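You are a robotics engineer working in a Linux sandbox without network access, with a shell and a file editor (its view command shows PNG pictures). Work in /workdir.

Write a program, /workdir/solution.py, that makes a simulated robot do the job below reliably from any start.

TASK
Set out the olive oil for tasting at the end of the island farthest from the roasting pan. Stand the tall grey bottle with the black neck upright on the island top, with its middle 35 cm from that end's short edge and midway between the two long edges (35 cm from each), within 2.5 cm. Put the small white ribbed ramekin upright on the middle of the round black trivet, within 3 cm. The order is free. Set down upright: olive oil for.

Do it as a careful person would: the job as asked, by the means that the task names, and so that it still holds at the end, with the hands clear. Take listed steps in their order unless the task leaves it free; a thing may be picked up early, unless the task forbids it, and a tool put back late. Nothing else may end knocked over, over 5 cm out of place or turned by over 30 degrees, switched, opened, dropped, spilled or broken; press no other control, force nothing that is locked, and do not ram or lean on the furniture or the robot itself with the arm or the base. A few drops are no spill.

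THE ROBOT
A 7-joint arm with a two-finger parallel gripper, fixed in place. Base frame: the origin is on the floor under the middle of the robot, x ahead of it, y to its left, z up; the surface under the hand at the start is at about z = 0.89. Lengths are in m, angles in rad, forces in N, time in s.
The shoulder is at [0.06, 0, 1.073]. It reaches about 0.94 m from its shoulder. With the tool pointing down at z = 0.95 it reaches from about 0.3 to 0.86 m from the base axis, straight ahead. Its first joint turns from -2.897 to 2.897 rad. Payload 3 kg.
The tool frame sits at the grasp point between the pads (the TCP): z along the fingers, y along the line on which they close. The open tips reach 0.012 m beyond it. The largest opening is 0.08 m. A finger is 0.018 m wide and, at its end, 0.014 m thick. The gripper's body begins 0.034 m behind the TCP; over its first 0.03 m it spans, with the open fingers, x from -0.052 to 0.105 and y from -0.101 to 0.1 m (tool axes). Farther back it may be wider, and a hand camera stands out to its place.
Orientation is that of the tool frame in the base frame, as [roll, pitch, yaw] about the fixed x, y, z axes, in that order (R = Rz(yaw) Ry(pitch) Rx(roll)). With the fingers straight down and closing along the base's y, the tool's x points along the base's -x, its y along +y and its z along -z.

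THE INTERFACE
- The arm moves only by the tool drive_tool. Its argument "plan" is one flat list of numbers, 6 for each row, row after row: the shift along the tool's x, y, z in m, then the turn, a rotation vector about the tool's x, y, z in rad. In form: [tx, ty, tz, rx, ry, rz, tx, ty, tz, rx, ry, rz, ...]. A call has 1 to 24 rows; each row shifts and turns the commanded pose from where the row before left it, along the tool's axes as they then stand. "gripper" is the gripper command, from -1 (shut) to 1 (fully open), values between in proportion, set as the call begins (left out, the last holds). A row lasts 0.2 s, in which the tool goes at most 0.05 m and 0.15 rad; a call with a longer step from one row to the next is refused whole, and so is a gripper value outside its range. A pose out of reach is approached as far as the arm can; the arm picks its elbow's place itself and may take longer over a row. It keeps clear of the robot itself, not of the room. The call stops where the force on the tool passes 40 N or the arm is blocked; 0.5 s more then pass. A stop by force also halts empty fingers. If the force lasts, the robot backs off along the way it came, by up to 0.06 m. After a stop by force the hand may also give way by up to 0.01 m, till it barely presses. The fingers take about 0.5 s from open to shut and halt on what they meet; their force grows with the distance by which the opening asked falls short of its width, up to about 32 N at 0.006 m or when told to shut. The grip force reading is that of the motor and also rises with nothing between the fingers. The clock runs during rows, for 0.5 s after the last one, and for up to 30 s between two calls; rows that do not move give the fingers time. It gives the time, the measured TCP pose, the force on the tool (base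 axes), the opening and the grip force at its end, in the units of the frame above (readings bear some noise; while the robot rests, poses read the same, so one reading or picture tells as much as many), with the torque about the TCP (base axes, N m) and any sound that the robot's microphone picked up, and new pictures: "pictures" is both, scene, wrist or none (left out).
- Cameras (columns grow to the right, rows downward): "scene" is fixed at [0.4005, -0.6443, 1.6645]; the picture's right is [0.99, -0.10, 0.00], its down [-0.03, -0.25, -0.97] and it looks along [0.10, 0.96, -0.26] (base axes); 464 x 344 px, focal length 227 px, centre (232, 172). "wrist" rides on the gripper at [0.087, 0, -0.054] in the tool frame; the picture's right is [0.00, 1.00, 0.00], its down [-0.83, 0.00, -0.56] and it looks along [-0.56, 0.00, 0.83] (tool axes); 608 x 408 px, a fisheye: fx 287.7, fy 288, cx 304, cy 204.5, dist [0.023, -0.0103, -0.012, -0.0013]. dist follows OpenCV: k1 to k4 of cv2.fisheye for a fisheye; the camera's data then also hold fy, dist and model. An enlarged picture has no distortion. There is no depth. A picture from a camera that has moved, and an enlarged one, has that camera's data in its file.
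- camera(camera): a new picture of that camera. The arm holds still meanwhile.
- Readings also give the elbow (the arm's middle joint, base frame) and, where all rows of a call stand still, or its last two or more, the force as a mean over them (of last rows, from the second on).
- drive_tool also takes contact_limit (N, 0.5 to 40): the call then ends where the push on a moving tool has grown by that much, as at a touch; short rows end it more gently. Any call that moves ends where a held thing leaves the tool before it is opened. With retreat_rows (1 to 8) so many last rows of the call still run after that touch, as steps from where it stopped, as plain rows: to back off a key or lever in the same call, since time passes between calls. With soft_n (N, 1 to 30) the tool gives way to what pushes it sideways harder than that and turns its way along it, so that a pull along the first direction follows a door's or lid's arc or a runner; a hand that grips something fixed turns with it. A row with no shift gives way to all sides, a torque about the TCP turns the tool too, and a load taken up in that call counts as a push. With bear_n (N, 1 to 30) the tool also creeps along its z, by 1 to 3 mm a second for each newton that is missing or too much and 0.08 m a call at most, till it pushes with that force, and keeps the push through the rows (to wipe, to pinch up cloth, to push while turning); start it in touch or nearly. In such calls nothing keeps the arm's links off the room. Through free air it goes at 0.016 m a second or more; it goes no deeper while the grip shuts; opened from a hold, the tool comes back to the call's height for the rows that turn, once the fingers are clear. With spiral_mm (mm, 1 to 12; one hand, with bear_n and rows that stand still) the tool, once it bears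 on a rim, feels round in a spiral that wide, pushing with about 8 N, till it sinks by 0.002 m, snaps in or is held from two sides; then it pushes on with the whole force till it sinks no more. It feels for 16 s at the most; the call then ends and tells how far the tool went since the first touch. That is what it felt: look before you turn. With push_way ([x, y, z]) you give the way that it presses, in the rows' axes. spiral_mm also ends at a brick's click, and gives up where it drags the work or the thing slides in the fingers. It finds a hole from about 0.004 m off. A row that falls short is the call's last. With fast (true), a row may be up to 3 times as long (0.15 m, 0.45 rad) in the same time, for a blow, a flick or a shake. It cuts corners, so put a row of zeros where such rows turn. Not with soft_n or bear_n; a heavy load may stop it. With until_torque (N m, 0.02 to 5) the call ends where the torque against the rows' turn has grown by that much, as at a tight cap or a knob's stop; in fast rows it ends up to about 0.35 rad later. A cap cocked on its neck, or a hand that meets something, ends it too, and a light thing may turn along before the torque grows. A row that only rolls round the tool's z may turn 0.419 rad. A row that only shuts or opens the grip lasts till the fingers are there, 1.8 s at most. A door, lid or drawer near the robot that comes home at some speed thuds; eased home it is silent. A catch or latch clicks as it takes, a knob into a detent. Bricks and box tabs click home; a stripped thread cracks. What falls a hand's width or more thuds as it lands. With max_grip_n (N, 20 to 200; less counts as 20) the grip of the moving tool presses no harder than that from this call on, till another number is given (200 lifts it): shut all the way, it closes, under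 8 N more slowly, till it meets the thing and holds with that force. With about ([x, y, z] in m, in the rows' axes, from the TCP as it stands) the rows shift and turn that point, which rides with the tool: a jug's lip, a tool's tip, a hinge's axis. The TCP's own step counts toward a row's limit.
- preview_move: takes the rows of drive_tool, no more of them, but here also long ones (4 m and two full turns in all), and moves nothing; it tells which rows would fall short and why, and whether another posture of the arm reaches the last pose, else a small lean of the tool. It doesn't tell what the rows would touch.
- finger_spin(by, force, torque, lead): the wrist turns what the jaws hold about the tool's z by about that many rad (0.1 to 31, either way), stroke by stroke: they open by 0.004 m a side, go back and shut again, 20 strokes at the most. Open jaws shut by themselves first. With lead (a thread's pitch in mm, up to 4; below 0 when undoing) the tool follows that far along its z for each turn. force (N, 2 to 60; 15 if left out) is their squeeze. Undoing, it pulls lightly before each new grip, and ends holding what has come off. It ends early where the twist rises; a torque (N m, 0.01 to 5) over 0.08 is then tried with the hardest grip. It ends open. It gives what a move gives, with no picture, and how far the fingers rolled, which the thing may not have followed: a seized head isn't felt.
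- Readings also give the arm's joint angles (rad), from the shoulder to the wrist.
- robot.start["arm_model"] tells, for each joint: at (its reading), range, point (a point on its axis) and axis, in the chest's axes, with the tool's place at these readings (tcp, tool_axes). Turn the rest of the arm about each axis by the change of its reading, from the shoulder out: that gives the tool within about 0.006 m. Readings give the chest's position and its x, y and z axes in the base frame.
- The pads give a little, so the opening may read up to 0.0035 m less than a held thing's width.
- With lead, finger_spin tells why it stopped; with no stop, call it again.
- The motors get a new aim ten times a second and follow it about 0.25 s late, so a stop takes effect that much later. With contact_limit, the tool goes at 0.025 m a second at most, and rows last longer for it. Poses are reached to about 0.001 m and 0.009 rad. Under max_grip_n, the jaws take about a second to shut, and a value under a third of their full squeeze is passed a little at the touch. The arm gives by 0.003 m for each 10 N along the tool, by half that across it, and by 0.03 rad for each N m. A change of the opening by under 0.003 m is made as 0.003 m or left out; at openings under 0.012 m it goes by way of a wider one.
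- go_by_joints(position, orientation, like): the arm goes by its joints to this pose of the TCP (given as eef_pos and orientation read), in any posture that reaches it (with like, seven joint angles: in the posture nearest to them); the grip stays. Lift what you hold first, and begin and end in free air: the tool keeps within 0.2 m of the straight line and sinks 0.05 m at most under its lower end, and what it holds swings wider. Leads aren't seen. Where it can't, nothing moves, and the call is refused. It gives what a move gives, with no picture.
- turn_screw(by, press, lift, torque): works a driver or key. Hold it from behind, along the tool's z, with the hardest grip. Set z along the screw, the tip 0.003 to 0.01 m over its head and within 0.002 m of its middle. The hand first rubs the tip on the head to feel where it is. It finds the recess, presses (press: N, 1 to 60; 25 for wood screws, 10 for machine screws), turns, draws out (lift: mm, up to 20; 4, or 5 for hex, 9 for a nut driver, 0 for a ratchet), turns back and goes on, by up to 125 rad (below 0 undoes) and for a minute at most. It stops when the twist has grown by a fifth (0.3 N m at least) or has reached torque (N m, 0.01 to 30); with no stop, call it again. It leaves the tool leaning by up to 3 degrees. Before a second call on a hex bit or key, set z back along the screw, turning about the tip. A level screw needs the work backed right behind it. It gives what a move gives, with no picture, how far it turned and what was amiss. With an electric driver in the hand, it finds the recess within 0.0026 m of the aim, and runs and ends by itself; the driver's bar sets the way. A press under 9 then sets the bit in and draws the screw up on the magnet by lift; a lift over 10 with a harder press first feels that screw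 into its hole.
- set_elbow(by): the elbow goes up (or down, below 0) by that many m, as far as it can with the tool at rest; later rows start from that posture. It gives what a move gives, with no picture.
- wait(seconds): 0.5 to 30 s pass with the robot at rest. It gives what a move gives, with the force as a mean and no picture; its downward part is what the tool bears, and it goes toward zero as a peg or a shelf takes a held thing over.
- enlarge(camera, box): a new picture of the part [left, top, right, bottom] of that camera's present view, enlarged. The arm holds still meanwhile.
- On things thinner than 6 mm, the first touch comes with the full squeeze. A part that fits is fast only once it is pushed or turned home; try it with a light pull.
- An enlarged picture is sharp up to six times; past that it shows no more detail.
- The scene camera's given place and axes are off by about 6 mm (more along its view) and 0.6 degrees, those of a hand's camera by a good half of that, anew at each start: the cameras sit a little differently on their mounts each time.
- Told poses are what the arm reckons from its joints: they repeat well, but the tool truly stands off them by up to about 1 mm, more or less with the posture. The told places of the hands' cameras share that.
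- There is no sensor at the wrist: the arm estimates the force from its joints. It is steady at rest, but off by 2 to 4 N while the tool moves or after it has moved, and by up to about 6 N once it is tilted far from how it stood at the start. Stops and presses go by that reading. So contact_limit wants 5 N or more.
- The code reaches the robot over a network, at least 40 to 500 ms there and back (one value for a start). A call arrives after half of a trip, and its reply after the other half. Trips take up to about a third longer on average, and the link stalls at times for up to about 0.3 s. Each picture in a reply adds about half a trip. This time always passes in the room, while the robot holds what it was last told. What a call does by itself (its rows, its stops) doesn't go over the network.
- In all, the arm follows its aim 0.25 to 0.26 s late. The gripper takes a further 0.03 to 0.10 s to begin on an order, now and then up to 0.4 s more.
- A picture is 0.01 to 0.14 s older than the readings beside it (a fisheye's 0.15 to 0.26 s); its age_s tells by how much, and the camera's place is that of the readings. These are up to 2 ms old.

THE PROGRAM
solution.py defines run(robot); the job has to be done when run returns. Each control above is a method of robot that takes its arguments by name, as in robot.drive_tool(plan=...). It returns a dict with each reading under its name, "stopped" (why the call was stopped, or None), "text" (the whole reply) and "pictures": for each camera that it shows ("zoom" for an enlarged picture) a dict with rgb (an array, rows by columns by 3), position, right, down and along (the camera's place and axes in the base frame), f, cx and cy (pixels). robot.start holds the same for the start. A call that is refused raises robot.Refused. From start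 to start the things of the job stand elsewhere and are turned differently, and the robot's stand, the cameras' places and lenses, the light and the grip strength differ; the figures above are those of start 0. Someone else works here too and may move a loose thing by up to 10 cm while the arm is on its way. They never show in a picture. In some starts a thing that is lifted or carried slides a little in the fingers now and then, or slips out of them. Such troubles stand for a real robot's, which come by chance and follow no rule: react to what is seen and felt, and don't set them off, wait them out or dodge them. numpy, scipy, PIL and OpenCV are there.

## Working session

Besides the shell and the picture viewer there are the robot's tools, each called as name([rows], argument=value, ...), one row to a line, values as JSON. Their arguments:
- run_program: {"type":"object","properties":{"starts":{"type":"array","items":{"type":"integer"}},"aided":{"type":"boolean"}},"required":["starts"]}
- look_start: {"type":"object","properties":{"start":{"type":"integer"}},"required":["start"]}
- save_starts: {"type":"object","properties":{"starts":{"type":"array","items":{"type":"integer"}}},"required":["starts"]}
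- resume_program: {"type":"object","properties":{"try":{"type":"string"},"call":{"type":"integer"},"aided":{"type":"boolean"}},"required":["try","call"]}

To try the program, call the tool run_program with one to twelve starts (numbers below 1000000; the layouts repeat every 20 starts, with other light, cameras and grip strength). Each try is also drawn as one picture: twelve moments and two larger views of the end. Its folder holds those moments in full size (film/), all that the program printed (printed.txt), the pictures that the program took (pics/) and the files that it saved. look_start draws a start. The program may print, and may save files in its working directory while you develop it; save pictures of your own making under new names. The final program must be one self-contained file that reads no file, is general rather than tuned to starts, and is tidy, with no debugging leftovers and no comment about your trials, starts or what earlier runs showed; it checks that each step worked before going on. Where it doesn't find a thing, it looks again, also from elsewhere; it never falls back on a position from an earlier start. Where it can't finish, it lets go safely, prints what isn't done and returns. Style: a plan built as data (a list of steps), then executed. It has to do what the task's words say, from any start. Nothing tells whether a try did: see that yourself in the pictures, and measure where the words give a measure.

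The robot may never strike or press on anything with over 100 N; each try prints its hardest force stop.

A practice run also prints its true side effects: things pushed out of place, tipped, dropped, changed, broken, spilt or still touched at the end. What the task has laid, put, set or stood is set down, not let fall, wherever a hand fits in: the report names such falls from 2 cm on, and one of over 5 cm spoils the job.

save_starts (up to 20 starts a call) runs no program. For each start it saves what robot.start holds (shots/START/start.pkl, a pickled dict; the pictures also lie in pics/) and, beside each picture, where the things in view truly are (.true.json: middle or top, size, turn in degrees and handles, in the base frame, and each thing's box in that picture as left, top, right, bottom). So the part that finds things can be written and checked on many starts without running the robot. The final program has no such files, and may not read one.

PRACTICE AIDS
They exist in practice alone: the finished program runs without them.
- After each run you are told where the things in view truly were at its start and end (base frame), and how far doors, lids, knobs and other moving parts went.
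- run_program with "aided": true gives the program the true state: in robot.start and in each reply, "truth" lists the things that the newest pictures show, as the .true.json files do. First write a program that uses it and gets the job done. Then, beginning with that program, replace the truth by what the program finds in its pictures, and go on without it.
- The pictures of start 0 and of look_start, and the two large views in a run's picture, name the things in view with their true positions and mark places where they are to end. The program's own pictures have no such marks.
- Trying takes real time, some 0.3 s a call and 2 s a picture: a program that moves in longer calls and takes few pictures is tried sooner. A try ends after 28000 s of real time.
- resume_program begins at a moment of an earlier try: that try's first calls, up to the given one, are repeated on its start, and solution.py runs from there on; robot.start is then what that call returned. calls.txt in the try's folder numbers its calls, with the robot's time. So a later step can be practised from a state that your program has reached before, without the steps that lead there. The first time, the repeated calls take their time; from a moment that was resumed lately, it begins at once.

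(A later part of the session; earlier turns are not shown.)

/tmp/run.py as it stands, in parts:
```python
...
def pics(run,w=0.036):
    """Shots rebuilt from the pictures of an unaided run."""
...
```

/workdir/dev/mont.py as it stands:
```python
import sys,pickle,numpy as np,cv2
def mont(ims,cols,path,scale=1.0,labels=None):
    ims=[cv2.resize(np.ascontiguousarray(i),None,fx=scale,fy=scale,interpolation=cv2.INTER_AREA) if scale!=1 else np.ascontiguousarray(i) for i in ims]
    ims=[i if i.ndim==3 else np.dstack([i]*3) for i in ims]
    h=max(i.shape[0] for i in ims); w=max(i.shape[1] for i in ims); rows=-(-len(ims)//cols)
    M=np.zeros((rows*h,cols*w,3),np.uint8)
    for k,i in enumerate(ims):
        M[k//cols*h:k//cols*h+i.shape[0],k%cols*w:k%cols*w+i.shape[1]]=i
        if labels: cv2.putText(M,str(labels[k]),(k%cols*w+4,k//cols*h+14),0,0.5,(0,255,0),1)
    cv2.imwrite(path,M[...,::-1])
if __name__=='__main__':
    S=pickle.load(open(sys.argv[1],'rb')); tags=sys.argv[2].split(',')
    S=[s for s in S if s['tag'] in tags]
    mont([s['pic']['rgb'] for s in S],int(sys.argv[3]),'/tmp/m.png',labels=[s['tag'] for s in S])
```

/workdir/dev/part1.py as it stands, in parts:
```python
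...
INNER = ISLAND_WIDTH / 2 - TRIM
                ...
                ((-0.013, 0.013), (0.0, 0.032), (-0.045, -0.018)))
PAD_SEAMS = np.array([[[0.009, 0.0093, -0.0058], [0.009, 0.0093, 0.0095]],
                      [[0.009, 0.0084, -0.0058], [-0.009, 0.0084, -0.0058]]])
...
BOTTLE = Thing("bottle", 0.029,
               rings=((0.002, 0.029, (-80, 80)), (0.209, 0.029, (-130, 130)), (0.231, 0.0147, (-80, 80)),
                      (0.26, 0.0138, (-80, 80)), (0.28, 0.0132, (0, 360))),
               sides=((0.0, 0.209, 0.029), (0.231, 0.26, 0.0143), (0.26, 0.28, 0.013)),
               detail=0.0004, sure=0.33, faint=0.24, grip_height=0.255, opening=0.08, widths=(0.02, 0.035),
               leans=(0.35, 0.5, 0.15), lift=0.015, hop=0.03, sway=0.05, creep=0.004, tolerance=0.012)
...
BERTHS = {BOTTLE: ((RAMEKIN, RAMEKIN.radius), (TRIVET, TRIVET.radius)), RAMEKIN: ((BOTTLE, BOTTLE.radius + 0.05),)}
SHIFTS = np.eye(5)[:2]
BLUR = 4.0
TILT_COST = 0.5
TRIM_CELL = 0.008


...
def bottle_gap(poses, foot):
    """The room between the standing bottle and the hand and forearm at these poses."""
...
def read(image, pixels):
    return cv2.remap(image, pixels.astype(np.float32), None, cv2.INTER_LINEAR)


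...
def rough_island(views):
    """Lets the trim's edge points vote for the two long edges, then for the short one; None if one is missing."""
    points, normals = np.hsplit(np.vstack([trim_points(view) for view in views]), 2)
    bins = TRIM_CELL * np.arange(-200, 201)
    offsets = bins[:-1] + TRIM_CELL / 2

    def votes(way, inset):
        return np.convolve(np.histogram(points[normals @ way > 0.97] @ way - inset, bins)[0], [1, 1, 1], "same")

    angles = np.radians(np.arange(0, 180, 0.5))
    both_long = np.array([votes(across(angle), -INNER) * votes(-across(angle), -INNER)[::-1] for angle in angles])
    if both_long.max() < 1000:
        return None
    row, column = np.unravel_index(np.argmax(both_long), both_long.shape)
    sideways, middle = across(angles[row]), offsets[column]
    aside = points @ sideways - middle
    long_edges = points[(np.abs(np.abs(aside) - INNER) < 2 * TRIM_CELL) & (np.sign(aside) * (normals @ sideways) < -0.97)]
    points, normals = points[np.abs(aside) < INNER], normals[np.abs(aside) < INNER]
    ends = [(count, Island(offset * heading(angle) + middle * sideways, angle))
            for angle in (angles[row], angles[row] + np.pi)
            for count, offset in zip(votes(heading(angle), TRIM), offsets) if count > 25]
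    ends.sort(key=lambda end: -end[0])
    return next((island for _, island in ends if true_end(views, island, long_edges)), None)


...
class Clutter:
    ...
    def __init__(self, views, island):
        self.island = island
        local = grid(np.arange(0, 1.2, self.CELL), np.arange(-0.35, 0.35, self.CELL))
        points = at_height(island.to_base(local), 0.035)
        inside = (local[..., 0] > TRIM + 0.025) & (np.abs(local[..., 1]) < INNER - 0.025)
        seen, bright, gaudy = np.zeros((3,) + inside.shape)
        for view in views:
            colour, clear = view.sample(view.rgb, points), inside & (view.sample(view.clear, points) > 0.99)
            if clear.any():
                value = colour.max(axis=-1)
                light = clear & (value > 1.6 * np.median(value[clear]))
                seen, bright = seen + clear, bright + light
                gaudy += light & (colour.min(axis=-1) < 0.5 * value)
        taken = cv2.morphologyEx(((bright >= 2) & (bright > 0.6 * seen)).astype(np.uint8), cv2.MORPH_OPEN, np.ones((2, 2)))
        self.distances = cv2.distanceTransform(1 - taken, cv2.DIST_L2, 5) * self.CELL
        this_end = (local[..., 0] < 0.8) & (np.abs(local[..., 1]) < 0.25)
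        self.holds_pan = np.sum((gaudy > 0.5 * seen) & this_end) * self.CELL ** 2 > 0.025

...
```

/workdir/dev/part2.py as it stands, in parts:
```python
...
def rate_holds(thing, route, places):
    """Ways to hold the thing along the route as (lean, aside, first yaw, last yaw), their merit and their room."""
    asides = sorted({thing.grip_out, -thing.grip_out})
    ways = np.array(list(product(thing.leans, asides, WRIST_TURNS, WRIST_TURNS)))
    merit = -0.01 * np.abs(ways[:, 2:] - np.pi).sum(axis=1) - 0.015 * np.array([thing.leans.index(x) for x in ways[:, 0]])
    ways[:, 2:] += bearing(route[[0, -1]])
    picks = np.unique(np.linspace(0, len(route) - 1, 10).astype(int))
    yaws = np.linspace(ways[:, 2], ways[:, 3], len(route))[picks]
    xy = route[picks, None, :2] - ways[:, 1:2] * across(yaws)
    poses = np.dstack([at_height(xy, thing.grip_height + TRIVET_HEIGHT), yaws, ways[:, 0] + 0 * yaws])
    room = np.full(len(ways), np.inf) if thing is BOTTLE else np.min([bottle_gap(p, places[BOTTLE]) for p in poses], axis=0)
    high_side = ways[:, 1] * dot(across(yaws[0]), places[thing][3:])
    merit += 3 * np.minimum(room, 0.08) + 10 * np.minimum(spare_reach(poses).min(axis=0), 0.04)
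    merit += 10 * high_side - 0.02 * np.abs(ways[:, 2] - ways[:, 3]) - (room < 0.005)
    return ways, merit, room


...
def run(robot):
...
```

```bash
cd /workdir && python - <<'EOF'
p='dev/part1.py'; s=open(p).read()
s=s.replace('''    long_edges = points[(np.abs(np.abs(aside) - INNER) < 2 * TRIM_CELL) & (np.sign(aside) * (normals @ sideways) < -0.97)]
''','''    facing_in = np.sign(aside) * (normals @ sideways) < -0.97
    long_edges = points[facing_in & (np.abs(np.abs(aside) - INNER) < 2 * TRIM_CELL)]
''')
s=s.replace('''        taken = cv2.morphologyEx(((bright >= 2) & (bright > 0.6 * seen)).astype(np.uint8), cv2.MORPH_OPEN, np.ones((2, 2)))
''','''        taken = ((bright >= 2) & (bright > 0.6 * seen)).astype(np.uint8)
        taken = cv2.morphologyEx(taken, cv2.MORPH_OPEN, np.ones((2, 2)))
''')
s=s.replace('''SHIFTS = np.eye(5)[:2]
BLUR = 4.0
TILT_COST = 0.5
TRIM_CELL = 0.008
''','''
# Matching.
SHIFTS = np.eye(5)[:2]
BLUR = 4.0
TILT_COST = 0.5
TRIM_CELL = 0.008
''')
s=s.replace('''PAD_SEAMS = ''','''# Where a black pad meets its light finger: a landmark that shows how the camera sits on its mount.
PAD_SEAMS = ''')
open(p,'w').write(s)
p='dev/part2.py'; s=open(p).read()
s=s.replace('''    merit = -0.01 * np.abs(ways[:, 2:] - np.pi).sum(axis=1) - 0.015 * np.array([thing.leans.index(x) for x in ways[:, 0]])
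''','''    lean_rank = np.array([thing.leans.index(lean) for lean in ways[:, 0]])
    merit = -0.01 * np.abs(ways[:, 2:] - np.pi).sum(axis=1) - 0.015 * lean_rank
''')
s=s.replace('''    room = np.full(len(ways), np.inf) if thing is BOTTLE else np.min([bottle_gap(p, places[BOTTLE]) for p in poses], axis=0)
''','''    room = np.full(len(ways), np.inf)
    if thing is not BOTTLE:
        room = np.min([bottle_gap(stage, places[BOTTLE]) for stage in poses], axis=0)
''')
open(p,'w').write(s)
EOF
cat dev/part1.py dev/part2.py > solution.py && python -c "import runpy;runpy.run_path('solution.py')" && grep -nci "truth\|pickle\|open(\|trial run\|start [0-9]" solution.py; sed -n 1,62p solution.py; sed -n '/^class Job/,/def in_place/p' solution.py
```

```text
0
"""Sets out the olive oil for tasting.

The hand camera finds the island's end, the bottle, the ramekin and the trivet by matching their
outlines. Each thing is carried just above the surface and watched on the way, so that a slide or
a slip ends with it standing on the top, from where it is taken up anew.

A hand pose is (x, y, z, yaw, lean): yaw turns the downward hand about the vertical, and lean tips
it about the line on which the fingers close. A thing's state is (x, y, height, slope x, slope y):
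the middle of its foot, its height over the island top, and how its axis slopes.
"""
from collections import Counter
from dataclasses import dataclass
from itertools import product

import cv2
import numpy as np
from scipy.optimize import least_squares
from scipy.spatial.transform import Rotation

# The island and the job.
TOP = 0.89
ISLAND_WIDTH, TRIM = 0.70, 0.034
INNER = ISLAND_WIDTH / 2 - TRIM
FROM_END = 0.35
TRIVET_HEIGHT = 0.018

# The robot.
UP = np.array([0.0, 0.0, 1.0])
SHOULDER = np.array([0.06, 0.0, 1.073])
UPPER_ARM, FOREARM = 0.3266, 0.3928
WRIST_BACK, WRIST_SIDE = 0.207, 0.088
HAND_BOXES = np.array([[[-0.052, -0.102, -0.13], [0.04, 0.102, -0.034]],
                       [[0.0, -0.035, -0.11], [0.11, 0.035, -0.034]],
                       [[-0.012, -0.06, -0.034], [0.012, 0.06, 0.012]]])
FINGER_BOXES = (((-0.011, 0.011), (-0.002, 0.018), (-0.012, 0.013)),
                ((-0.012, 0.012), (0.004, 0.028), (-0.022, -0.002)),
                ((-0.013, 0.013), (0.0, 0.032), (-0.045, -0.018)))
# Where a black pad meets its light finger: a landmark that shows how the camera sits on its mount.
PAD_SEAMS = np.array([[[0.009, 0.0093, -0.0058], [0.009, 0.0093, 0.0095]],
                      [[0.009, 0.0084, -0.0058], [-0.009, 0.0084, -0.0058]]])
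MOUNT_SPREAD = np.array([0.003] * 3 + [0.005] * 3)
WRIST_TURNS = np.arange(-1.6, 3.3, 0.25)

# The way of working.
HIGH = TOP + 0.36
HOVER, NEAR = 0.11, 0.055
PATIENCE = 15
# Overviews: toward this island point (along, toward the robot), this far out, z, wrist turn and lean.
LOOKOUTS = ((0.7, 0.2, 0.52, 1.34, 0.0, 0.1), (0.7, 0.2, 0.55, 1.36, np.pi, 0.5), (0.25, 0.15, 0.52, 1.36, np.pi, 0.45),
            (0.35, 0.0, 0.47, 1.38, 0.0, 0.1), (0.5, 0.2, 0.52, 1.32, 1.6, 0.3), (0.5, 0.0, 0.58, 1.30, np.pi, 0.5))


@dataclass(frozen=True)
class Thing:
    """A round thing: its outline, and how it is handled."""
    name: str
    radius: float
    rings: tuple              # (height, radius, arc in degrees from the side that faces the camera)
    sides: tuple              # (from height, to height, radius)
    detail: float             # size of the finest edges worth looking at
    sure: float               # match at which it counts as seen
    faint: float              # ... or as still there, at the place where it is expected
class Job:
    def __init__(self, robot):
        self.robot, self.arm = robot, Arm(robot)
        self.mount = np.zeros(6)
        self.island = self.clutter = None
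        self.overviews = []
        self.lost = True
        self.leniency = 0.0
        self.places = {}
        self.route = self.hold = None
        self.at_hand = None
        self.tried_yaws = []
        self.alarms = 0
        self.done = False

    # What is known.

    def goal(self, thing):
        if thing is BOTTLE:
            return np.array([*self.island.to_base([FROM_END, 0]), 0, 0, 0])
        return np.array([*self.places[TRIVET][:2], TRIVET_HEIGHT, 0, 0])

    def in_place(self, thing):
```

run_program(starts=[100,101,102,103,104,105,106,107,108,109])

```text
start 100: the program ran to its end; ended at 152 s after 128 calls; force stops 0; side effects: none; picture: runs/016_start100/film.png
truly, at the start (base frame, m): olive oil bottle middle [0.195, 0.435, 1.03], turned 151.0 degrees; island near end top [0.32, 0.76, 0.89], turned -90.0 degrees; ramekin middle [0.307, 0.383, 0.913], turned -173.0 degrees; trivet top [0.697, 0.421, 0.908], turned 123.0 degrees
truly, at the end (base frame, m): olive oil bottle middle [0.253, 0.662, 1.03], turned 152.0 degrees; island near end top [0.32, 0.76, 0.89], turned -90.0 degrees; ramekin middle [0.7, 0.419, 0.931], turned 178.0 degrees; trivet top [0.697, 0.421, 0.908], turned 123.0 degrees
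truly, parts that move: dial turns from 0 (shut) to 355 (open) degrees: 0 at the start, 0 to 0 on the way, 0 at the end; kitchen scale tare button slides from 0 (shut) to 2 (open) mm: -0 at the start, -0 to -0 on the way, -0 at the end
Done: the bottle at its place on the island.
Done: the ramekin on the middle of the trivet.

start 101: the program ran to its end; ended at 166 s after 131 calls; force stops 0; side effects: none; picture: runs/016_start101/film.png
truly, at the start (base frame, m): olive oil bottle middle [0.1, 0.599, 1.03], turned 167.0 degrees; island near end top [0.32, 0.76, 0.89], turned -90.0 degrees; ramekin middle [0.337, 0.393, 0.913], turned 55.0 degrees; trivet top [0.644, 0.464, 0.908], turned 63.0 degrees
truly, at the end (base frame, m): olive oil bottle middle [0.25, 0.659, 1.03], turned 168.0 degrees; island near end top [0.32, 0.76, 0.89], turned -90.0 degrees; ramekin middle [0.642, 0.465, 0.931], turned 57.0 degrees; trivet top [0.644, 0.464, 0.908], turned 63.0 degrees
truly, parts that move: dial turns from 0 (shut) to 355 (open) degrees: 0 at the start, 0 to 0 on the way, 0 at the end; kitchen scale tare button slides from 0 (shut) to 2 (open) mm: -0 at the start, -0 to -0 on the way, -0 at the end; towel drawer slides from 0 (shut) to 400 (open) mm: 0 at the start, 0 to 0 on the way, 0 at the end; cutlery drawer slides from 0 (shut) to 400 (open) mm: 0 at the start, 0 to 0 on the way, 0 at the end
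grasp ramekin: it has been moved
Done: the bottle at its place on the island.
Done: the ramekin on the middle of the trivet.

start 102: the program ran to its end; ended at 205 s after 145 calls; force stops 0; side effects: none; picture: runs/016_start102/film.png
truly, at the start (base frame, m): olive oil bottle middle [0.03, 0.341, 1.03], turned -94.0 degrees; island near end top [0.42, 0.76, 0.89], turned -90.0 degrees; ramekin middle [0.342, 0.549, 0.913], turned 39.0 degrees; trivet top [0.75, 0.455, 0.908], turned -128.0 degrees; dial middle [0.1, 0.66, 0.938], turned to 0.0 degrees (shut 0.0, open 355.0); kitchen timer middle [0.1, 0.66, 0.907], turned -10.0 degrees; kitchen scale tare button middle [0.225, 0.784, 0.909], slid to -0.0 (shut 0.0, open 0.002)
truly, at the end (base frame, m): olive oil bottle middle [0.352, 0.658, 1.03], turned -94.0 degrees; island near end top [0.42, 0.76, 0.89], turned -90.0 degrees; ramekin middle [0.75, 0.453, 0.931], turned 36.0 degrees; trivet top [0.75, 0.455, 0.908], turned -128.0 degrees
truly, parts that move: dial turns from 0 (shut) to 355 (open) degrees: 0 at the start, 0 to 0 on the way, 0 at the end; kitchen scale tare button slides from 0 (shut) to 2 (open) mm: -0 at the start, -0 to -0 on the way, -0 at the end; towel drawer slides from 0 (shut) to 400 (open) mm: 0 at the start, 0 to 0 on the way, 0 at the end; cutlery drawer slides from 0 (shut) to 400 (open) mm: 0 at the start, 0 to 0 on the way, 0 at the end
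Done: the bottle at its place on the island.
Done: the ramekin on the middle of the trivet.

start 103: the program ran to its end; ended at 211 s after 138 calls; force stops 0; side effects: none; picture: runs/016_start103/film.png
truly, at the start (base frame, m): olive oil bottle middle [0.022, 0.5, 1.03], turned -86.0 degrees; island near end top [0.42, 0.76, 0.89], turned -90.0 degrees; ramekin middle [0.429, 0.428, 0.913], turned -88.0 degrees; trivet top [0.687, 0.429, 0.908], turned -51.0 degrees; dial middle [0.1, 0.66, 0.938], turned to 0.0 degrees (shut 0.0, open 355.0); kitchen timer middle [0.1, 0.66, 0.907], turned -10.0 degrees
truly, at the end (base frame, m): olive oil bottle middle [0.352, 0.661, 1.03], turned -86.0 degrees; ramekin middle [0.686, 0.429, 0.931], turned -93.0 degrees; trivet top [0.687, 0.429, 0.908], turned -51.0 degrees
truly, parts that move: dial turns from 0 (shut) to 355 (open) degrees: 0 at the start, 0 to 0 on the way, 0 at the end; kitchen scale tare button slides from 0 (shut) to 2 (open) mm: -0 at the start, -0 to -0 on the way, -0 at the end
approach ramekin: it has been moved
Done: the bottle at its place on the island.
Done: the ramekin on the middle of the trivet.

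start 104: the program ran to its end; ended at 231 s after 162 calls; force stops 0; side effects: none; picture: runs/016_start104/film.png
truly, at the start (base frame, m): olive oil bottle middle [0.228, 0.619, 1.03], turned 51.0 degrees; island near end top [0.42, 0.76, 0.89], turned -90.0 degrees; ramekin middle [0.325, 0.459, 0.913], turned -61.0 degrees; trivet top [0.686, 0.49, 0.908], turned -167.0 degrees
truly, at the end (base frame, m): olive oil bottle middle [0.351, 0.661, 1.03], turned 42.0 degrees; island near end top [0.42, 0.76, 0.89], turned -90.0 degrees; ramekin middle [0.687, 0.489, 0.931], turned -63.0 degrees; trivet top [0.686, 0.49, 0.908], turned -167.0 degrees
truly, parts that move: dial turns from 0 (shut) to 355 (open) degrees: 0 at the start, 0 to 0 on the way, 0 at the end; kitchen scale tare button slides from 0 (shut) to 2 (open) mm: -0 at the start, -0 to -0 on the way, -0 at the end
lift bottle: it has shifted in the fingers
grasp ramekin: the ramekin isn't to be seen where it was
Done: the bottle at its place on the island.
Done: the ramekin on the middle of the trivet.

start 105: the program ran to its end; ended at 246 s after 210 calls; force stops 0; side effects: none; picture: runs/016_start105/film.png
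truly, at the start (base frame, m): olive oil bottle middle [0.205, 0.564, 1.03], turned 78.0 degrees; island near end top [0.32, 0.76, 0.89], turned -90.0 degrees; ramekin middle [0.294, 0.371, 0.913], turned -45.0 degrees; trivet top [0.764, 0.516, 0.908], turned 116.0 degrees; dial middle [0.0, 0.66, 0.938], turned to 0.0 degrees (shut 0.0, open 355.0); kitchen timer middle [0.0, 0.66, 0.907], turned -10.0 degrees
truly, at the end (base frame, m): olive oil bottle middle [0.25, 0.662, 1.03], turned 76.0 degrees; island near end top [0.32, 0.76, 0.89], turned -90.0 degrees; ramekin middle [0.758, 0.514, 0.931], turned -35.0 degrees; trivet top [0.764, 0.516, 0.908], turned 116.0 degrees
truly, parts that move: dial turns from 0 (shut) to 355 (open) degrees: 0 at the start, 0 to 0 on the way, 0 at the end; kitchen scale tare button slides from 0 (shut) to 2 (open) mm: -0 at the start, -0 to -0 on the way, -0 at the end; towel drawer slides from 0 (shut) to 400 (open) mm: 0 at the start, 0 to 0 on the way, 0 at the end; cutlery drawer slides from 0 (shut) to 400 (open) mm: 0 at the start, 0 to 0 on the way, 0 at the end
approach ramekin: the ramekin isn't to be seen where it was
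carry ramekin: it has shifted in the fingers
lift ramekin: it has shifted in the fingers
carry ramekin: it has shifted in the fingers
Done: the bottle at its place on the island.
Done: the ramekin on the middle of the trivet.

start 106: the program ran to its end; ended at 163 s after 129 calls; force stops 0; side effects: none; picture: runs/016_start106/film.png
truly, at the start (base frame, m): olive oil bottle middle [-0.001, 0.585, 1.03], turned -71.0 degrees; island near end top [0.37, 0.81, 0.89], turned -90.0 degrees; ramekin middle [0.349, 0.515, 0.913], turned -176.0 degrees; trivet top [0.655, 0.466, 0.908], turned 146.0 degrees; dial middle [0.05, 0.71, 0.938], turned to 0.0 degrees (shut 0.0, open 355.0); kitchen timer middle [0.05, 0.71, 0.907], turned -10.0 degrees
truly, at the end (base frame, m): olive oil bottle middle [0.3, 0.709, 1.03], turned -82.0 degrees; island near end top [0.37, 0.81, 0.89], turned -90.0 degrees; ramekin middle [0.654, 0.462, 0.931], turned 174.0 degrees; trivet top [0.655, 0.466, 0.908], turned 146.0 degrees
truly, parts that move: dial turns from 0 (shut) to 355 (open) degrees: 0 at the start, 0 to 0 on the way, 0 at the end; kitchen scale tare button slides from 0 (shut) to 2 (open) mm: -0 at the start, -0 to -0 on the way, -0 at the end; towel drawer slides from 0 (shut) to 400 (open) mm: 0 at the start, 0 to 0 on the way, 0 at the end; cutlery drawer slides from 0 (shut) to 400 (open) mm: 0 at the start, 0 to 0 on the way, 0 at the end
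Done: the bottle at its place on the island.
Done: the ramekin on the middle of the trivet.

start 107: the program ran to its end; ended at 217 s after 159 calls; force stops 0; side effects: none; picture: runs/016_start107/film.png
truly, at the start (base frame, m): olive oil bottle middle [0.089, 0.426, 1.03], turned 24.0 degrees; island near end top [0.37, 0.71, 0.89], turned -90.0 degrees; ramekin middle [0.181, 0.309, 0.913], turned 39.0 degrees; trivet top [0.534, 0.419, 0.908], turned -98.0 degrees; dial middle [0.05, 0.61, 0.938], turned to 0.0 degrees (shut 0.0, open 355.0); kitchen timer middle [0.05, 0.61, 0.907], turned -10.0 degrees; kitchen scale tare button middle [0.175, 0.734, 0.909], slid to -0.0 (shut 0.0, open 0.002)
truly, at the end (base frame, m): olive oil bottle middle [0.301, 0.61, 1.03], turned 21.0 degrees; island near end top [0.37, 0.71, 0.89], turned -90.0 degrees; ramekin middle [0.533, 0.419, 0.931], turned 49.0 degrees; trivet top [0.534, 0.419, 0.908], turned -98.0 degrees
truly, parts that move: dial turns from 0 (shut) to 355 (open) degrees: 0 at the start, 0 to 0 on the way, 0 at the end; kitchen scale tare button slides from 0 (shut) to 2 (open) mm: -0 at the start, -0 to -0 on the way, -0 at the end; towel drawer slides from 0 (shut) to 400 (open) mm: 0 at the start, 0 to 0 on the way, 0 at the end
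approach ramekin: it has been moved
approach ramekin: the ramekin isn't to be seen where it was
Done: the bottle at its place on the island.
Done: the ramekin on the middle of the trivet.

start 108: the program ran to its end; ended at 168 s after 151 calls; force stops 0; side effects: none; picture: runs/016_start108/film.png
truly, at the start (base frame, m): olive oil bottle middle [0.154, 0.625, 1.03], turned 59.0 degrees; island near end top [0.37, 0.76, 0.89], turned -90.0 degrees; ramekin middle [0.294, 0.507, 0.913], turned -134.0 degrees; trivet top [0.546, 0.459, 0.908], turned -64.0 degrees; dial middle [0.05, 0.66, 0.938], turned to 0.0 degrees (shut 0.0, open 355.0); kitchen timer middle [0.05, 0.66, 0.907], turned -10.0 degrees
truly, at the end (base frame, m): olive oil bottle middle [0.301, 0.661, 1.03], turned 63.0 degrees; island near end top [0.37, 0.76, 0.89], turned -90.0 degrees; ramekin middle [0.546, 0.458, 0.931], turned -135.0 degrees; trivet top [0.546, 0.459, 0.908], turned -64.0 degrees
truly, parts that move: dial turns from 0 (shut) to 355 (open) degrees: 0 at the start, 0 to 0 on the way, 0 at the end; kitchen scale tare button slides from 0 (shut) to 2 (open) mm: -0 at the start, -0 to -0 on the way, -0 at the end; towel drawer slides from 0 (shut) to 400 (open) mm: 0 at the start, 0 to 0 on the way, 0 at the end; cutlery drawer slides from 0 (shut) to 400 (open) mm: 0 at the start, 0 to 0 on the way, 0 at the end
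lift bottle: it has shifted in the fingers
carry ramekin: it has slipped out of the fingers
Done: the bottle at its place on the island.
Done: the ramekin on the middle of the trivet.

start 109: the program ran to its end; ended at 154 s after 133 calls; force stops 0; side effects: none; picture: runs/016_start109/film.png
truly, at the start (base frame, m): olive oil bottle middle [0.179, 0.489, 1.03], turned -24.0 degrees; island near end top [0.37, 0.76, 0.89], turned -90.0 degrees; ramekin middle [0.432, 0.507, 0.913], turned 145.0 degrees; trivet top [0.806, 0.474, 0.908], turned 130.0 degrees
truly, at the end (base frame, m): olive oil bottle middle [0.301, 0.661, 1.03], turned -31.0 degrees; island near end top [0.37, 0.76, 0.89], turned -90.0 degrees; ramekin middle [0.803, 0.473, 0.931], turned 136.0 degrees; trivet top [0.806, 0.474, 0.908], turned 130.0 degrees
truly, parts that move: dial turns from 0 (shut) to 355 (open) degrees: 0 at the start, 0 to 0 on the way, 0 at the end; kitchen scale tare button slides from 0 (shut) to 2 (open) mm: -0 at the start, -0 to -0 on the way, -0 at the end
Done: the bottle at its place on the island.
Done: the ramekin on the middle of the trivet.
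```

```bash
cd /workdir && cat > /tmp/t.py <<'EOF'
ims=[];lab=[]
for run in('016_start104','016_start105','016_start107'):
    P=pics(run,0.036); ks=sorted(P); z=[P[k]['pose'][2] for k in ks]
    hi=[i for i in range(6,len(ks)-3) if z[i]>1.3 and z[i-1]<1.3][0]
    for i in range(hi-3,hi+1): ims.append(P[ks[i]]['pic']['rgb']); lab.append(f"{run[4:]} #{ks[i]} z{z[i]:.2f}")
mont(ims,4,'/tmp/m.png',0.62,lab)
EOF
cat dev/part1.py dev/part2.py dev/data.py /tmp/t.py > /tmp/run.py && python /tmp/run.py
```

```text
Traceback (most recent call last):
  File "/tmp/run.py", line 1050, in <module>
    hi=[i for i in range(6,len(ks)-3) if z[i]>1.3 and z[i-1]<1.3][0]
       ~~~~~~~~~~~~~~~~~~~~~~~~~~~~~~~~~~~~~~~~~~~~~~~~~~~~~~~~~~^^^
IndexError: list index out of range
```

View /tmp/m.png

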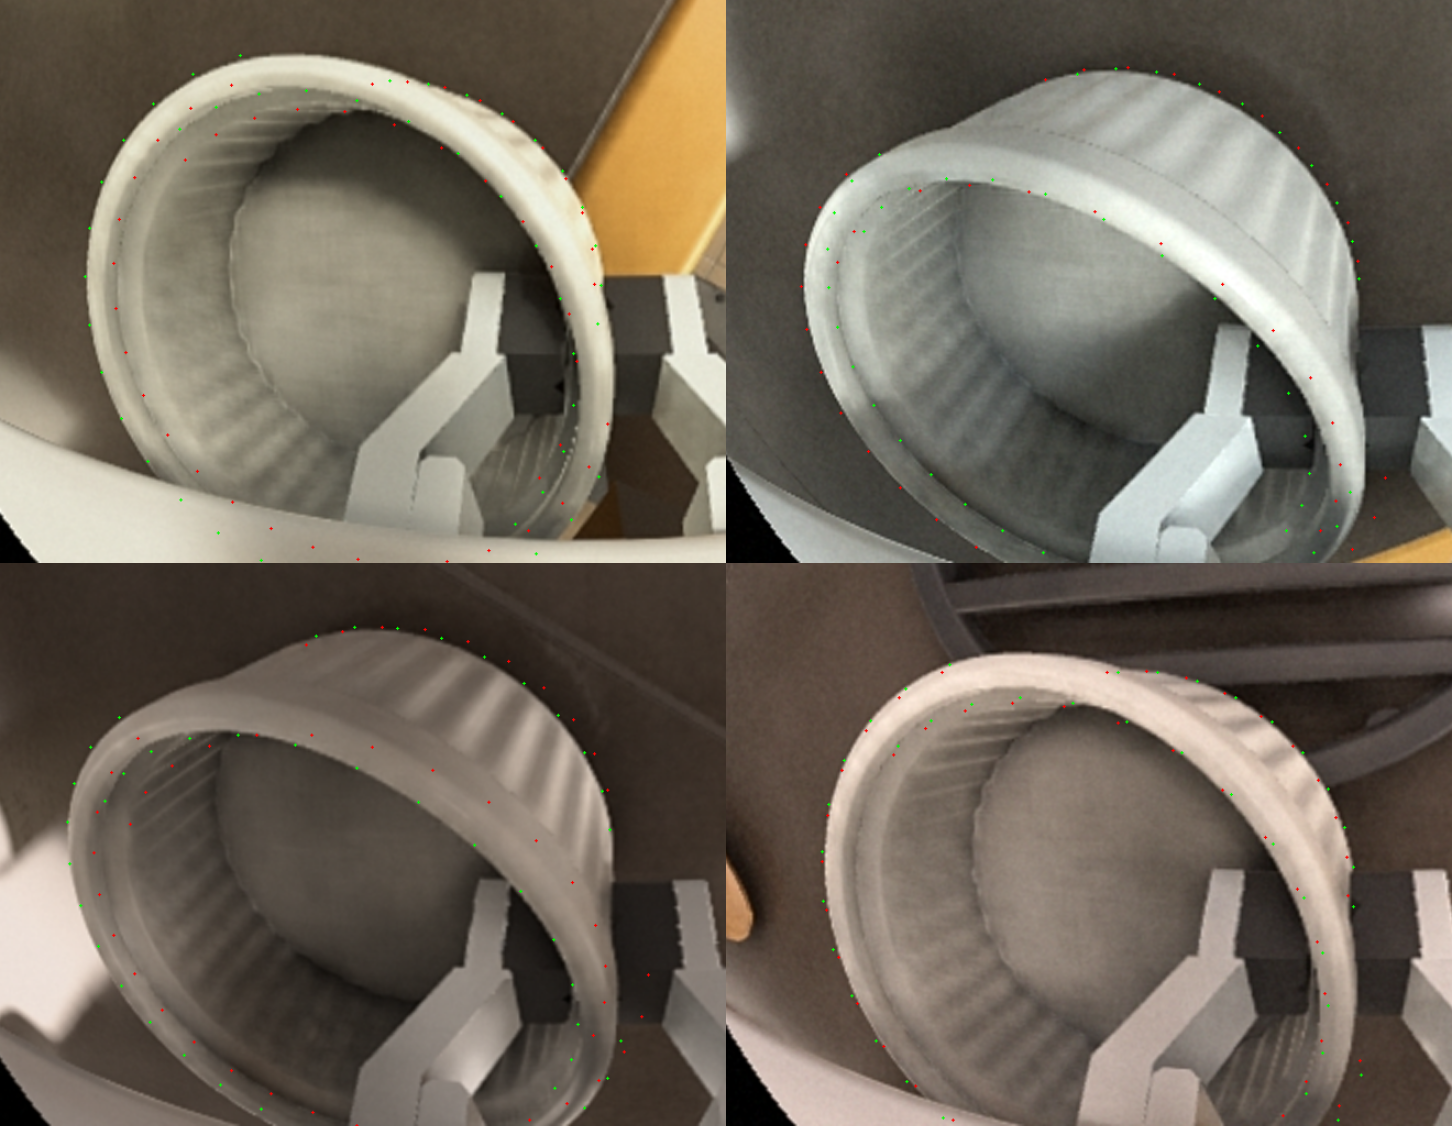

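run_program(starts=[110,111,112,113,114,115,116,117,118,119])

```text
start 110: the program ran to its end; ended at 179 s after 119 calls; force stops 0; side effects: none; picture: runs/017_start110/film.png
truly, at the start (base frame, m): olive oil bottle middle [0.111, 0.62, 1.03], turned 51.0 degrees; island near end top [0.32, 0.71, 0.89], turned -90.0 degrees; ramekin middle [0.336, 0.487, 0.913], turned -19.0 degrees; trivet top [0.62, 0.383, 0.908], turned 56.0 degrees; dial middle [0.0, 0.61, 0.938], turned to 0.0 degrees (shut 0.0, open 355.0); kitchen timer middle [0.0, 0.61, 0.907], turned -10.0 degrees
truly, at the end (base frame, m): olive oil bottle middle [0.252, 0.614, 1.03], turned 53.0 degrees; island near end top [0.32, 0.71, 0.89], turned -90.0 degrees; ramekin middle [0.619, 0.383, 0.931], turned -16.0 degrees; trivet top [0.62, 0.383, 0.908], turned 56.0 degrees
truly, parts that move: dial turns from 0 (shut) to 355 (open) degrees: 0 at the start, 0 to 0 on the way, 0 at the end; kitchen scale tare button slides from 0 (shut) to 2 (open) mm: -0 at the start, -0 to -0 on the way, -0 at the end
Done: the bottle at its place on the island.
Done: the ramekin on the middle of the trivet.

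start 111: the program ran to its end; ended at 190 s after 138 calls; force stops 0; side effects: none; picture: runs/017_start111/film.png
truly, at the start (base frame, m): olive oil bottle middle [0.11, 0.394, 1.03], turned 22.0 degrees; island near end top [0.37, 0.71, 0.89], turned -90.0 degrees; ramekin middle [0.324, 0.441, 0.913], turned -86.0 degrees; trivet top [0.513, 0.405, 0.908], turned 4.0 degrees; dial middle [0.05, 0.61, 0.938], turned to 0.0 degrees (shut 0.0, open 355.0); kitchen timer middle [0.05, 0.61, 0.907], turned -10.0 degrees; kitchen scale tare button middle [0.175, 0.734, 0.909], slid to -0.0 (shut 0.0, open 0.002)
truly, at the end (base frame, m): olive oil bottle middle [0.297, 0.612, 1.03], turned 18.0 degrees; island near end top [0.37, 0.71, 0.89], turned -90.0 degrees; ramekin middle [0.51, 0.403, 0.931], turned -104.0 degrees; trivet top [0.513, 0.405, 0.908], turned 5.0 degrees
truly, parts that move: dial turns from 0 (shut) to 355 (open) degrees: 0 at the start, 0 to 0 on the way, 0 at the end; kitchen scale tare button slides from 0 (shut) to 2 (open) mm: -0 at the start, -0 to -0 on the way, -0 at the end; towel drawer slides from 0 (shut) to 400 (open) mm: 0 at the start, 0 to 0 on the way, 0 at the end
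lift ramekin: it has shifted in the fingers
Done: the bottle at its place on the island.
Done: the ramekin on the middle of the trivet.

start 112: the program ran to its end; ended at 161 s after 127 calls; force stops 0; side effects: none; picture: runs/017_start112/film.png
truly, at the start (base frame, m): olive oil bottle middle [0.431, 0.598, 1.03], turned 147.0 degrees; island near end top [0.587, 0.559, 0.89], turned -135.0 degrees; ramekin middle [0.334, 0.392, 0.913], turned -21.0 degrees; trivet top [0.714, 0.106, 0.908], turned 31.0 degrees
truly, at the end (base frame, m): olive oil bottle middle [0.467, 0.537, 1.03], turned 141.0 degrees; island near end top [0.587, 0.559, 0.89], turned -135.0 degrees; ramekin middle [0.713, 0.107, 0.931], turned -25.0 degrees; trivet top [0.714, 0.106, 0.908], turned 31.0 degrees
truly, parts that move: dial turns from 0 (shut) to 355 (open) degrees: 0 at the start, 0 to 0 on the way, 0 at the end; kitchen scale tare button slides from 0 (shut) to 2 (open) mm: -0 at the start, -0 to -0 on the way, -0 at the end; towel drawer slides from 0 (shut) to 400 (open) mm: 0 at the start, 0 to 0 on the way, 0 at the end; cutlery drawer slides from 0 (shut) to 400 (open) mm: 0 at the start, 0 to 0 on the way, 0 at the end
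Done: the bottle at its place on the island.
Done: the ramekin on the middle of the trivet.

start 113: the program ran to its end; ended at 323 s after 209 calls; force stops 0; side effects: none; picture: runs/017_start113/film.png
truly, at the start (base frame, m): olive oil bottle middle [0.054, 0.498, 1.03], turned 30.0 degrees; island near end top [0.42, 0.71, 0.89], turned -90.0 degrees; ramekin middle [0.266, 0.5, 0.913], turned 163.0 degrees; trivet top [0.567, 0.441, 0.908], turned -20.0 degrees; trivet middle [0.567, 0.441, 0.899], turned -20.0 degrees; dial middle [0.1, 0.61, 0.938], turned to 0.0 degrees (shut 0.0, open 355.0)
truly, at the end (base frame, m): olive oil bottle middle [0.354, 0.608, 1.03], turned 26.0 degrees; island near end top [0.42, 0.71, 0.89], turned -90.0 degrees; ramekin middle [0.568, 0.437, 0.931], turned 132.0 degrees; trivet top [0.567, 0.441, 0.908], turned -20.0 degrees
truly, parts that move: dial turns from 0 (shut) to 355 (open) degrees: 0 at the start, 0 to 0 on the way, 0 at the end; kitchen scale tare button slides from 0 (shut) to 2 (open) mm: -0 at the start, -0 to -0 on the way, -0 at the end; towel drawer slides from 0 (shut) to 400 (open) mm: 0 at the start, 0 to 0 on the way, 0 at the end; cutlery drawer slides from 0 (shut) to 400 (open) mm: 0 at the start, 0 to 0 on the way, 0 at the end
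carry ramekin: it has shifted in the fingers
carry ramekin: it has shifted in the fingers
carry bottle: it has shifted in the fingers
carry bottle: it has shifted in the fingers
Done: the bottle at its place on the island.
Done: the ramekin on the middle of the trivet.

start 114: the program ran to its end; ended at 189 s after 135 calls; force stops 0; side effects: none; picture: runs/017_start114/film.png
truly, at the start (base frame, m): olive oil bottle middle [0.016, 0.485, 1.03], turned 131.0 degrees; island near end top [0.32, 0.71, 0.89], turned -90.0 degrees; ramekin middle [0.329, 0.466, 0.913], turned -37.0 degrees; trivet top [0.701, 0.488, 0.908], turned 9.0 degrees
truly, at the end (base frame, m): olive oil bottle middle [0.251, 0.612, 1.03], turned 124.0 degrees; island near end top [0.32, 0.71, 0.89], turned -90.0 degrees; ramekin middle [0.702, 0.487, 0.931], turned -31.0 degrees; trivet top [0.701, 0.488, 0.908], turned 9.0 degrees
truly, parts that move: dial turns from 0 (shut) to 355 (open) degrees: 0 at the start, 0 to 0 on the way, 0 at the end; kitchen scale tare button slides from 0 (shut) to 2 (open) mm: -0 at the start, -0 to -0 on the way, -0 at the end
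Done: the bottle at its place on the island.
Done: the ramekin on the middle of the trivet.

start 115: the program ran to its end; ended at 161 s after 141 calls; force stops 0; side effects: none; picture: runs/017_start115/film.png
truly, at the start (base frame, m): olive oil bottle middle [0.258, 0.372, 1.03], turned -1.0 degrees; island near end top [0.37, 0.71, 0.89], turned -90.0 degrees; ramekin middle [0.393, 0.421, 0.913], turned 88.0 degrees; trivet top [0.714, 0.384, 0.908], turned 129.0 degrees; trivet middle [0.714, 0.384, 0.899], turned 129.0 degrees
truly, at the end (base frame, m): olive oil bottle middle [0.303, 0.611, 1.03], turned 5.0 degrees; island near end top [0.37, 0.71, 0.89], turned -90.0 degrees; ramekin middle [0.715, 0.384, 0.931], turned 78.0 degrees; trivet top [0.714, 0.384, 0.908], turned 129.0 degrees
truly, parts that move: dial turns from 0 (shut) to 355 (open) degrees: 0 at the start, 0 to 0 on the way, 0 at the end; kitchen scale tare button slides from 0 (shut) to 2 (open) mm: -0 at the start, -0 to -0 on the way, -0 at the end
Done: the bottle at its place on the island.
Done: the ramekin on the middle of the trivet.

start 116: the program ran to its end; ended at 199 s after 141 calls; force stops 0; side effects: none; picture: runs/017_start116/film.png
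truly, at the start (base frame, m): olive oil bottle middle [0.004, 0.5, 1.03], turned -73.0 degrees; island near end top [0.37, 0.76, 0.89], turned -90.0 degrees; ramekin middle [0.259, 0.42, 0.913], turned -5.0 degrees; trivet top [0.776, 0.444, 0.908], turned -142.0 degrees; dial middle [0.05, 0.66, 0.938], turned to 0.0 degrees (shut 0.0, open 355.0); kitchen timer middle [0.05, 0.66, 0.907], turned -10.0 degrees
truly, at the end (base frame, m): olive oil bottle middle [0.306, 0.661, 1.03], turned -71.0 degrees; island near end top [0.37, 0.76, 0.89], turned -90.0 degrees; ramekin middle [0.779, 0.443, 0.931], turned -13.0 degrees; trivet top [0.776, 0.444, 0.908], turned -142.0 degrees
truly, parts that move: dial turns from 0 (shut) to 355 (open) degrees: 0 at the start, 0 to 0 on the way, 0 at the end; kitchen scale tare button slides from 0 (shut) to 2 (open) mm: -0 at the start, -0 to -0 on the way, -0 at the end
Done: the bottle at its place on the island.
Done: the ramekin on the middle of the trivet.

start 117: the program ran to its end; ended at 214 s after 179 calls; force stops 0; side effects: none; picture: runs/017_start117/film.png
truly, at the start (base frame, m): olive oil bottle middle [0.198, 0.499, 1.03], turned -75.0 degrees; island near end top [0.42, 0.76, 0.89], turned -90.0 degrees; ramekin middle [0.439, 0.436, 0.913], turned -109.0 degrees; trivet top [0.628, 0.488, 0.908], turned -170.0 degrees; trivet middle [0.628, 0.488, 0.899], turned -170.0 degrees
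truly, at the end (base frame, m): olive oil bottle middle [0.348, 0.658, 1.03], turned -87.0 degrees; island near end top [0.42, 0.76, 0.89], turned -90.0 degrees; ramekin middle [0.625, 0.485, 0.931], turned -120.0 degrees; trivet top [0.628, 0.488, 0.908], turned -170.0 degrees
truly, parts that move: dial turns from 0 (shut) to 355 (open) degrees: 0 at the start, 0 to 0 on the way, 0 at the end; kitchen scale tare button slides from 0 (shut) to 2 (open) mm: -0 at the start, -0 to -0 on the way, -0 at the end; towel drawer slides from 0 (shut) to 400 (open) mm: 0 at the start, 0 to 0 on the way, 0 at the end; cutlery drawer slides from 0 (shut) to 400 (open) mm: 0 at the start, 0 to 0 on the way, 0 at the end
lift bottle: it has shifted in the fingers
carry ramekin: it has shifted in the fingers
lift ramekin: it has shifted in the fingers
Done: the bottle at its place on the island.
Done: the ramekin on the middle of the trivet.

start 118: the program ran to its end; ended at 206 s after 145 calls; force stops 0; side effects: none; picture: runs/017_start118/film.png
truly, at the start (base frame, m): olive oil bottle middle [0.029, 0.52, 1.03], turned 29.0 degrees; island near end top [0.37, 0.76, 0.89], turned -90.0 degrees; ramekin middle [0.367, 0.512, 0.913], turned -98.0 degrees; trivet top [0.712, 0.444, 0.908], turned -23.0 degrees; trivet middle [0.712, 0.444, 0.899], turned -23.0 degrees
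truly, at the end (base frame, m): olive oil bottle middle [0.304, 0.659, 1.03], turned 20.0 degrees; island near end top [0.37, 0.76, 0.89], turned -90.0 degrees; ramekin middle [0.714, 0.445, 0.931], turned -95.0 degrees; trivet top [0.712, 0.444, 0.908], turned -23.0 degrees
truly, parts that move: dial turns from 0 (shut) to 355 (open) degrees: 0 at the start, 0 to 0 on the way, 0 at the end; kitchen scale tare button slides from 0 (shut) to 2 (open) mm: -0 at the start, -0 to -0 on the way, -0 at the end; towel drawer slides from 0 (shut) to 400 (open) mm: 0 at the start, 0 to 0 on the way, 0 at the end; cutlery drawer slides from 0 (shut) to 400 (open) mm: 0 at the start, 0 to 0 on the way, 0 at the end
Done: the bottle at its place on the island.
Done: the ramekin on the middle of the trivet.

start 119: the program ran to its end; ended at 154 s after 141 calls; force stops 0; side effects: none; picture: runs/017_start119/film.png
truly, at the start (base frame, m): olive oil bottle middle [0.353, 0.537, 1.03], turned 171.0 degrees; island near end top [0.42, 0.76, 0.89], turned -90.0 degrees; ramekin middle [0.377, 0.395, 0.913], turned -97.0 degrees; trivet top [0.762, 0.397, 0.908], turned -108.0 degrees; dial middle [0.1, 0.66, 0.938], turned to 0.0 degrees (shut 0.0, open 355.0); kitchen timer middle [0.1, 0.66, 0.907], turned -10.0 degrees
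truly, at the end (base frame, m): olive oil bottle middle [0.35, 0.661, 1.03], turned 175.0 degrees; island near end top [0.42, 0.76, 0.89], turned -90.0 degrees; ramekin middle [0.761, 0.397, 0.931], turned -101.0 degrees; trivet top [0.762, 0.397, 0.908], turned -108.0 degrees
truly, parts that move: dial turns from 0 (shut) to 355 (open) degrees: 0 at the start, 0 to 0 on the way, 0 at the end; kitchen scale tare button slides from 0 (shut) to 2 (open) mm: -0 at the start, -0 to -0 on the way, -0 at the end; towel drawer slides from 0 (shut) to 400 (open) mm: 0 at the start, 0 to 0 on the way, 0 at the end; cutlery drawer slides from 0 (shut) to 400 (open) mm: 0 at the start, 0 to 0 on the way, 0 at the end
lift bottle: it has shifted in the fingers
Done: the bottle at its place on the island.
Done: the ramekin on the middle of the trivet.
```

```bash
cd /workdir && cat dev/part1.py dev/part2.py | diff - solution.py && echo SAME; wc -l solution.py; ls runs | tail -30; for s in 104 105 107 108; do d=$(ls -d runs/*start$s); echo "== $d"; cat $d/printed.txt; ls $d/pics | grep png | tr '\n' ' '; echo; done
```

```text
SAME
984 solution.py
014_start57
014_start58
014_start59
014_start70
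014_start90
015_start11
015_start12
015_start2
015_start6
015_start9
016_start100
016_start101
016_start102
016_start103
016_start104
016_start105
016_start106
016_start107
016_start108
016_start109
017_start110
017_start111
017_start112
017_start113
017_start114
017_start115
017_start116
017_start117
017_start118
017_start119
== runs/016_start104
lift bottle: it has shifted in the fingers
grasp ramekin: the ramekin isn't to be seen where it was
Done: the bottle at its place on the island.
Done: the ramekin on the middle of the trivet.
000_scene.png 000_wrist.png 001_wrist.png 008_wrist.png 015_wrist.png 022_wrist.png 030_wrist.png 038_wrist.png 047_wrist.png 049_wrist.png 052_wrist.png 054_wrist.png 057_wrist.png 058_wrist.png 060_wrist.png 064_wrist.png 072_wrist.png 074_wrist.png 077_wrist.png 080_wrist.png 082_wrist.png 085_wrist.png 087_wrist.png 090_wrist.png 092_wrist.png 095_wrist.png 097_wrist.png 098_wrist.png 101_wrist.png 104_wrist.png 111_wrist.png 114_wrist.png 116_wrist.png 118_wrist.png 122_wrist.png 126_wrist.png 129_wrist.png 131_wrist.png 133_wrist.png 136_wrist.png 138_wrist.png 140_wrist.png 143_wrist.png 145_wrist.png 147_wrist.png 150_wrist.png 152_wrist.png 154_wrist.png 157_wrist.png 159_wrist.png 161_wrist.png 164_wrist.png 165_wrist.png 167_wrist.png 170_wrist.png 177_wrist.png 185_wrist.png 191_wrist.png 
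== runs/016_start105
approach ramekin: the ramekin isn't to be seen where it was
carry ramekin: it has shifted in the fingers
lift ramekin: it has shifted in the fingers
carry ramekin: it has shifted in the fingers
Done: the bottle at its place on the island.
Done: the ramekin on the middle of the trivet.
000_scene.png 000_wrist.png 001_wrist.png 008_wrist.png 015_wrist.png 023_wrist.png 030_wrist.png 035_wrist.png 037_wrist.png 040_wrist.png 042_wrist.png 044_wrist.png 047_wrist.png 049_wrist.png 052_wrist.png 054_wrist.png 055_wrist.png 058_wrist.png 061_wrist.png 068_wrist.png 071_wrist.png 073_wrist.png 081_wrist.png 089_wrist.png 096_wrist.png 103_wrist.png 105_wrist.png 108_wrist.png 110_wrist.png 112_wrist.png 115_wrist.png 117_wrist.png 119_wrist.png 122_wrist.png 123_wrist.png 125_wrist.png 128_wrist.png 133_wrist.png 135_wrist.png 137_wrist.png 140_wrist.png 142_wrist.png 143_wrist.png 145_wrist.png 148_wrist.png 153_wrist.png 155_wrist.png 157_wrist.png 160_wrist.png 162_wrist.png 164_wrist.png 165_wrist.png 167_wrist.png 171_wrist.png 175_wrist.png 177_wrist.png 180_wrist.png 182_wrist.png 184_wrist.png 186_wrist.png 188_wrist.png 191_wrist.png 193_wrist.png 195_wrist.png 197_wrist.png 200_wrist.png 202_wrist.png 204_wrist.png 206_wrist.png 209_wrist.png 211_wrist.png 212_wrist.png 214_wrist.png 217_wrist.png 225_wrist.png 233_wrist.png 239_wrist.png 
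== runs/016_start107
approach ramekin: it has been moved
approach ramekin: the ramekin isn't to be seen where it was
Done: the bottle at its place on the island.
Done: the ramekin on the middle of the trivet.
000_scene.png 000_wrist.png 001_wrist.png 008_wrist.png 015_wrist.png 023_wrist.png 030_wrist.png 040_wrist.png 042_wrist.png 045_wrist.png 047_wrist.png 049_wrist.png 052_wrist.png 054_wrist.png 057_wrist.png 059_wrist.png 062_wrist.png 064_wrist.png 067_wrist.png 069_wrist.png 072_wrist.png 074_wrist.png 075_wrist.png 078_wrist.png 081_wrist.png 090_wrist.png 092_wrist.png 094_wrist.png 099_wrist.png 108_wrist.png 116_wrist.png 123_wrist.png 130_wrist.png 132_wrist.png 135_wrist.png 137_wrist.png 139_wrist.png 141_wrist.png 144_wrist.png 146_wrist.png 149_wrist.png 151_wrist.png 153_wrist.png 156_wrist.png 158_wrist.png 160_wrist.png 161_wrist.png 164_wrist.png 167_wrist.png 174_wrist.png 182_wrist.png 188_wrist.png 
== runs/016_start108
lift bottle: it has shifted in the fingers
carry ramekin: it has slipped out of the fingers
Done: the bottle at its place on the island.
Done: the ramekin on the middle of the trivet.
000_scene.png 000_wrist.png 001_wrist.png 008_wrist.png 015_wrist.png 023_wrist.png 030_wrist.png 038_wrist.png 041_wrist.png 043_wrist.png 045_wrist.png 048_wrist.png 049_wrist.png 051_wrist.png 055_wrist.png 059_wrist.png 061_wrist.png 064_wrist.png 066_wrist.png 068_wrist.png 071_wrist.png 073_wrist.png 075_wrist.png 078_wrist.png 080_wrist.png 082_wrist.png 083_wrist.png 086_wrist.png 090_wrist.png 096_wrist.png 099_wrist.png 101_wrist.png 104_wrist.png 106_wrist.png 108_wrist.png 111_wrist.png 113_wrist.png 118_wrist.png 122_wrist.png 124_wrist.png 127_wrist.png 129_wrist.png 131_wrist.png 134_wrist.png 136_wrist.png 138_wrist.png 141_wrist.png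 143_wrist.png 145_wrist.png 146_wrist.png 149_wrist.png 152_wrist.png 160_wrist.png 168_wrist.png 174_wrist.png 
```

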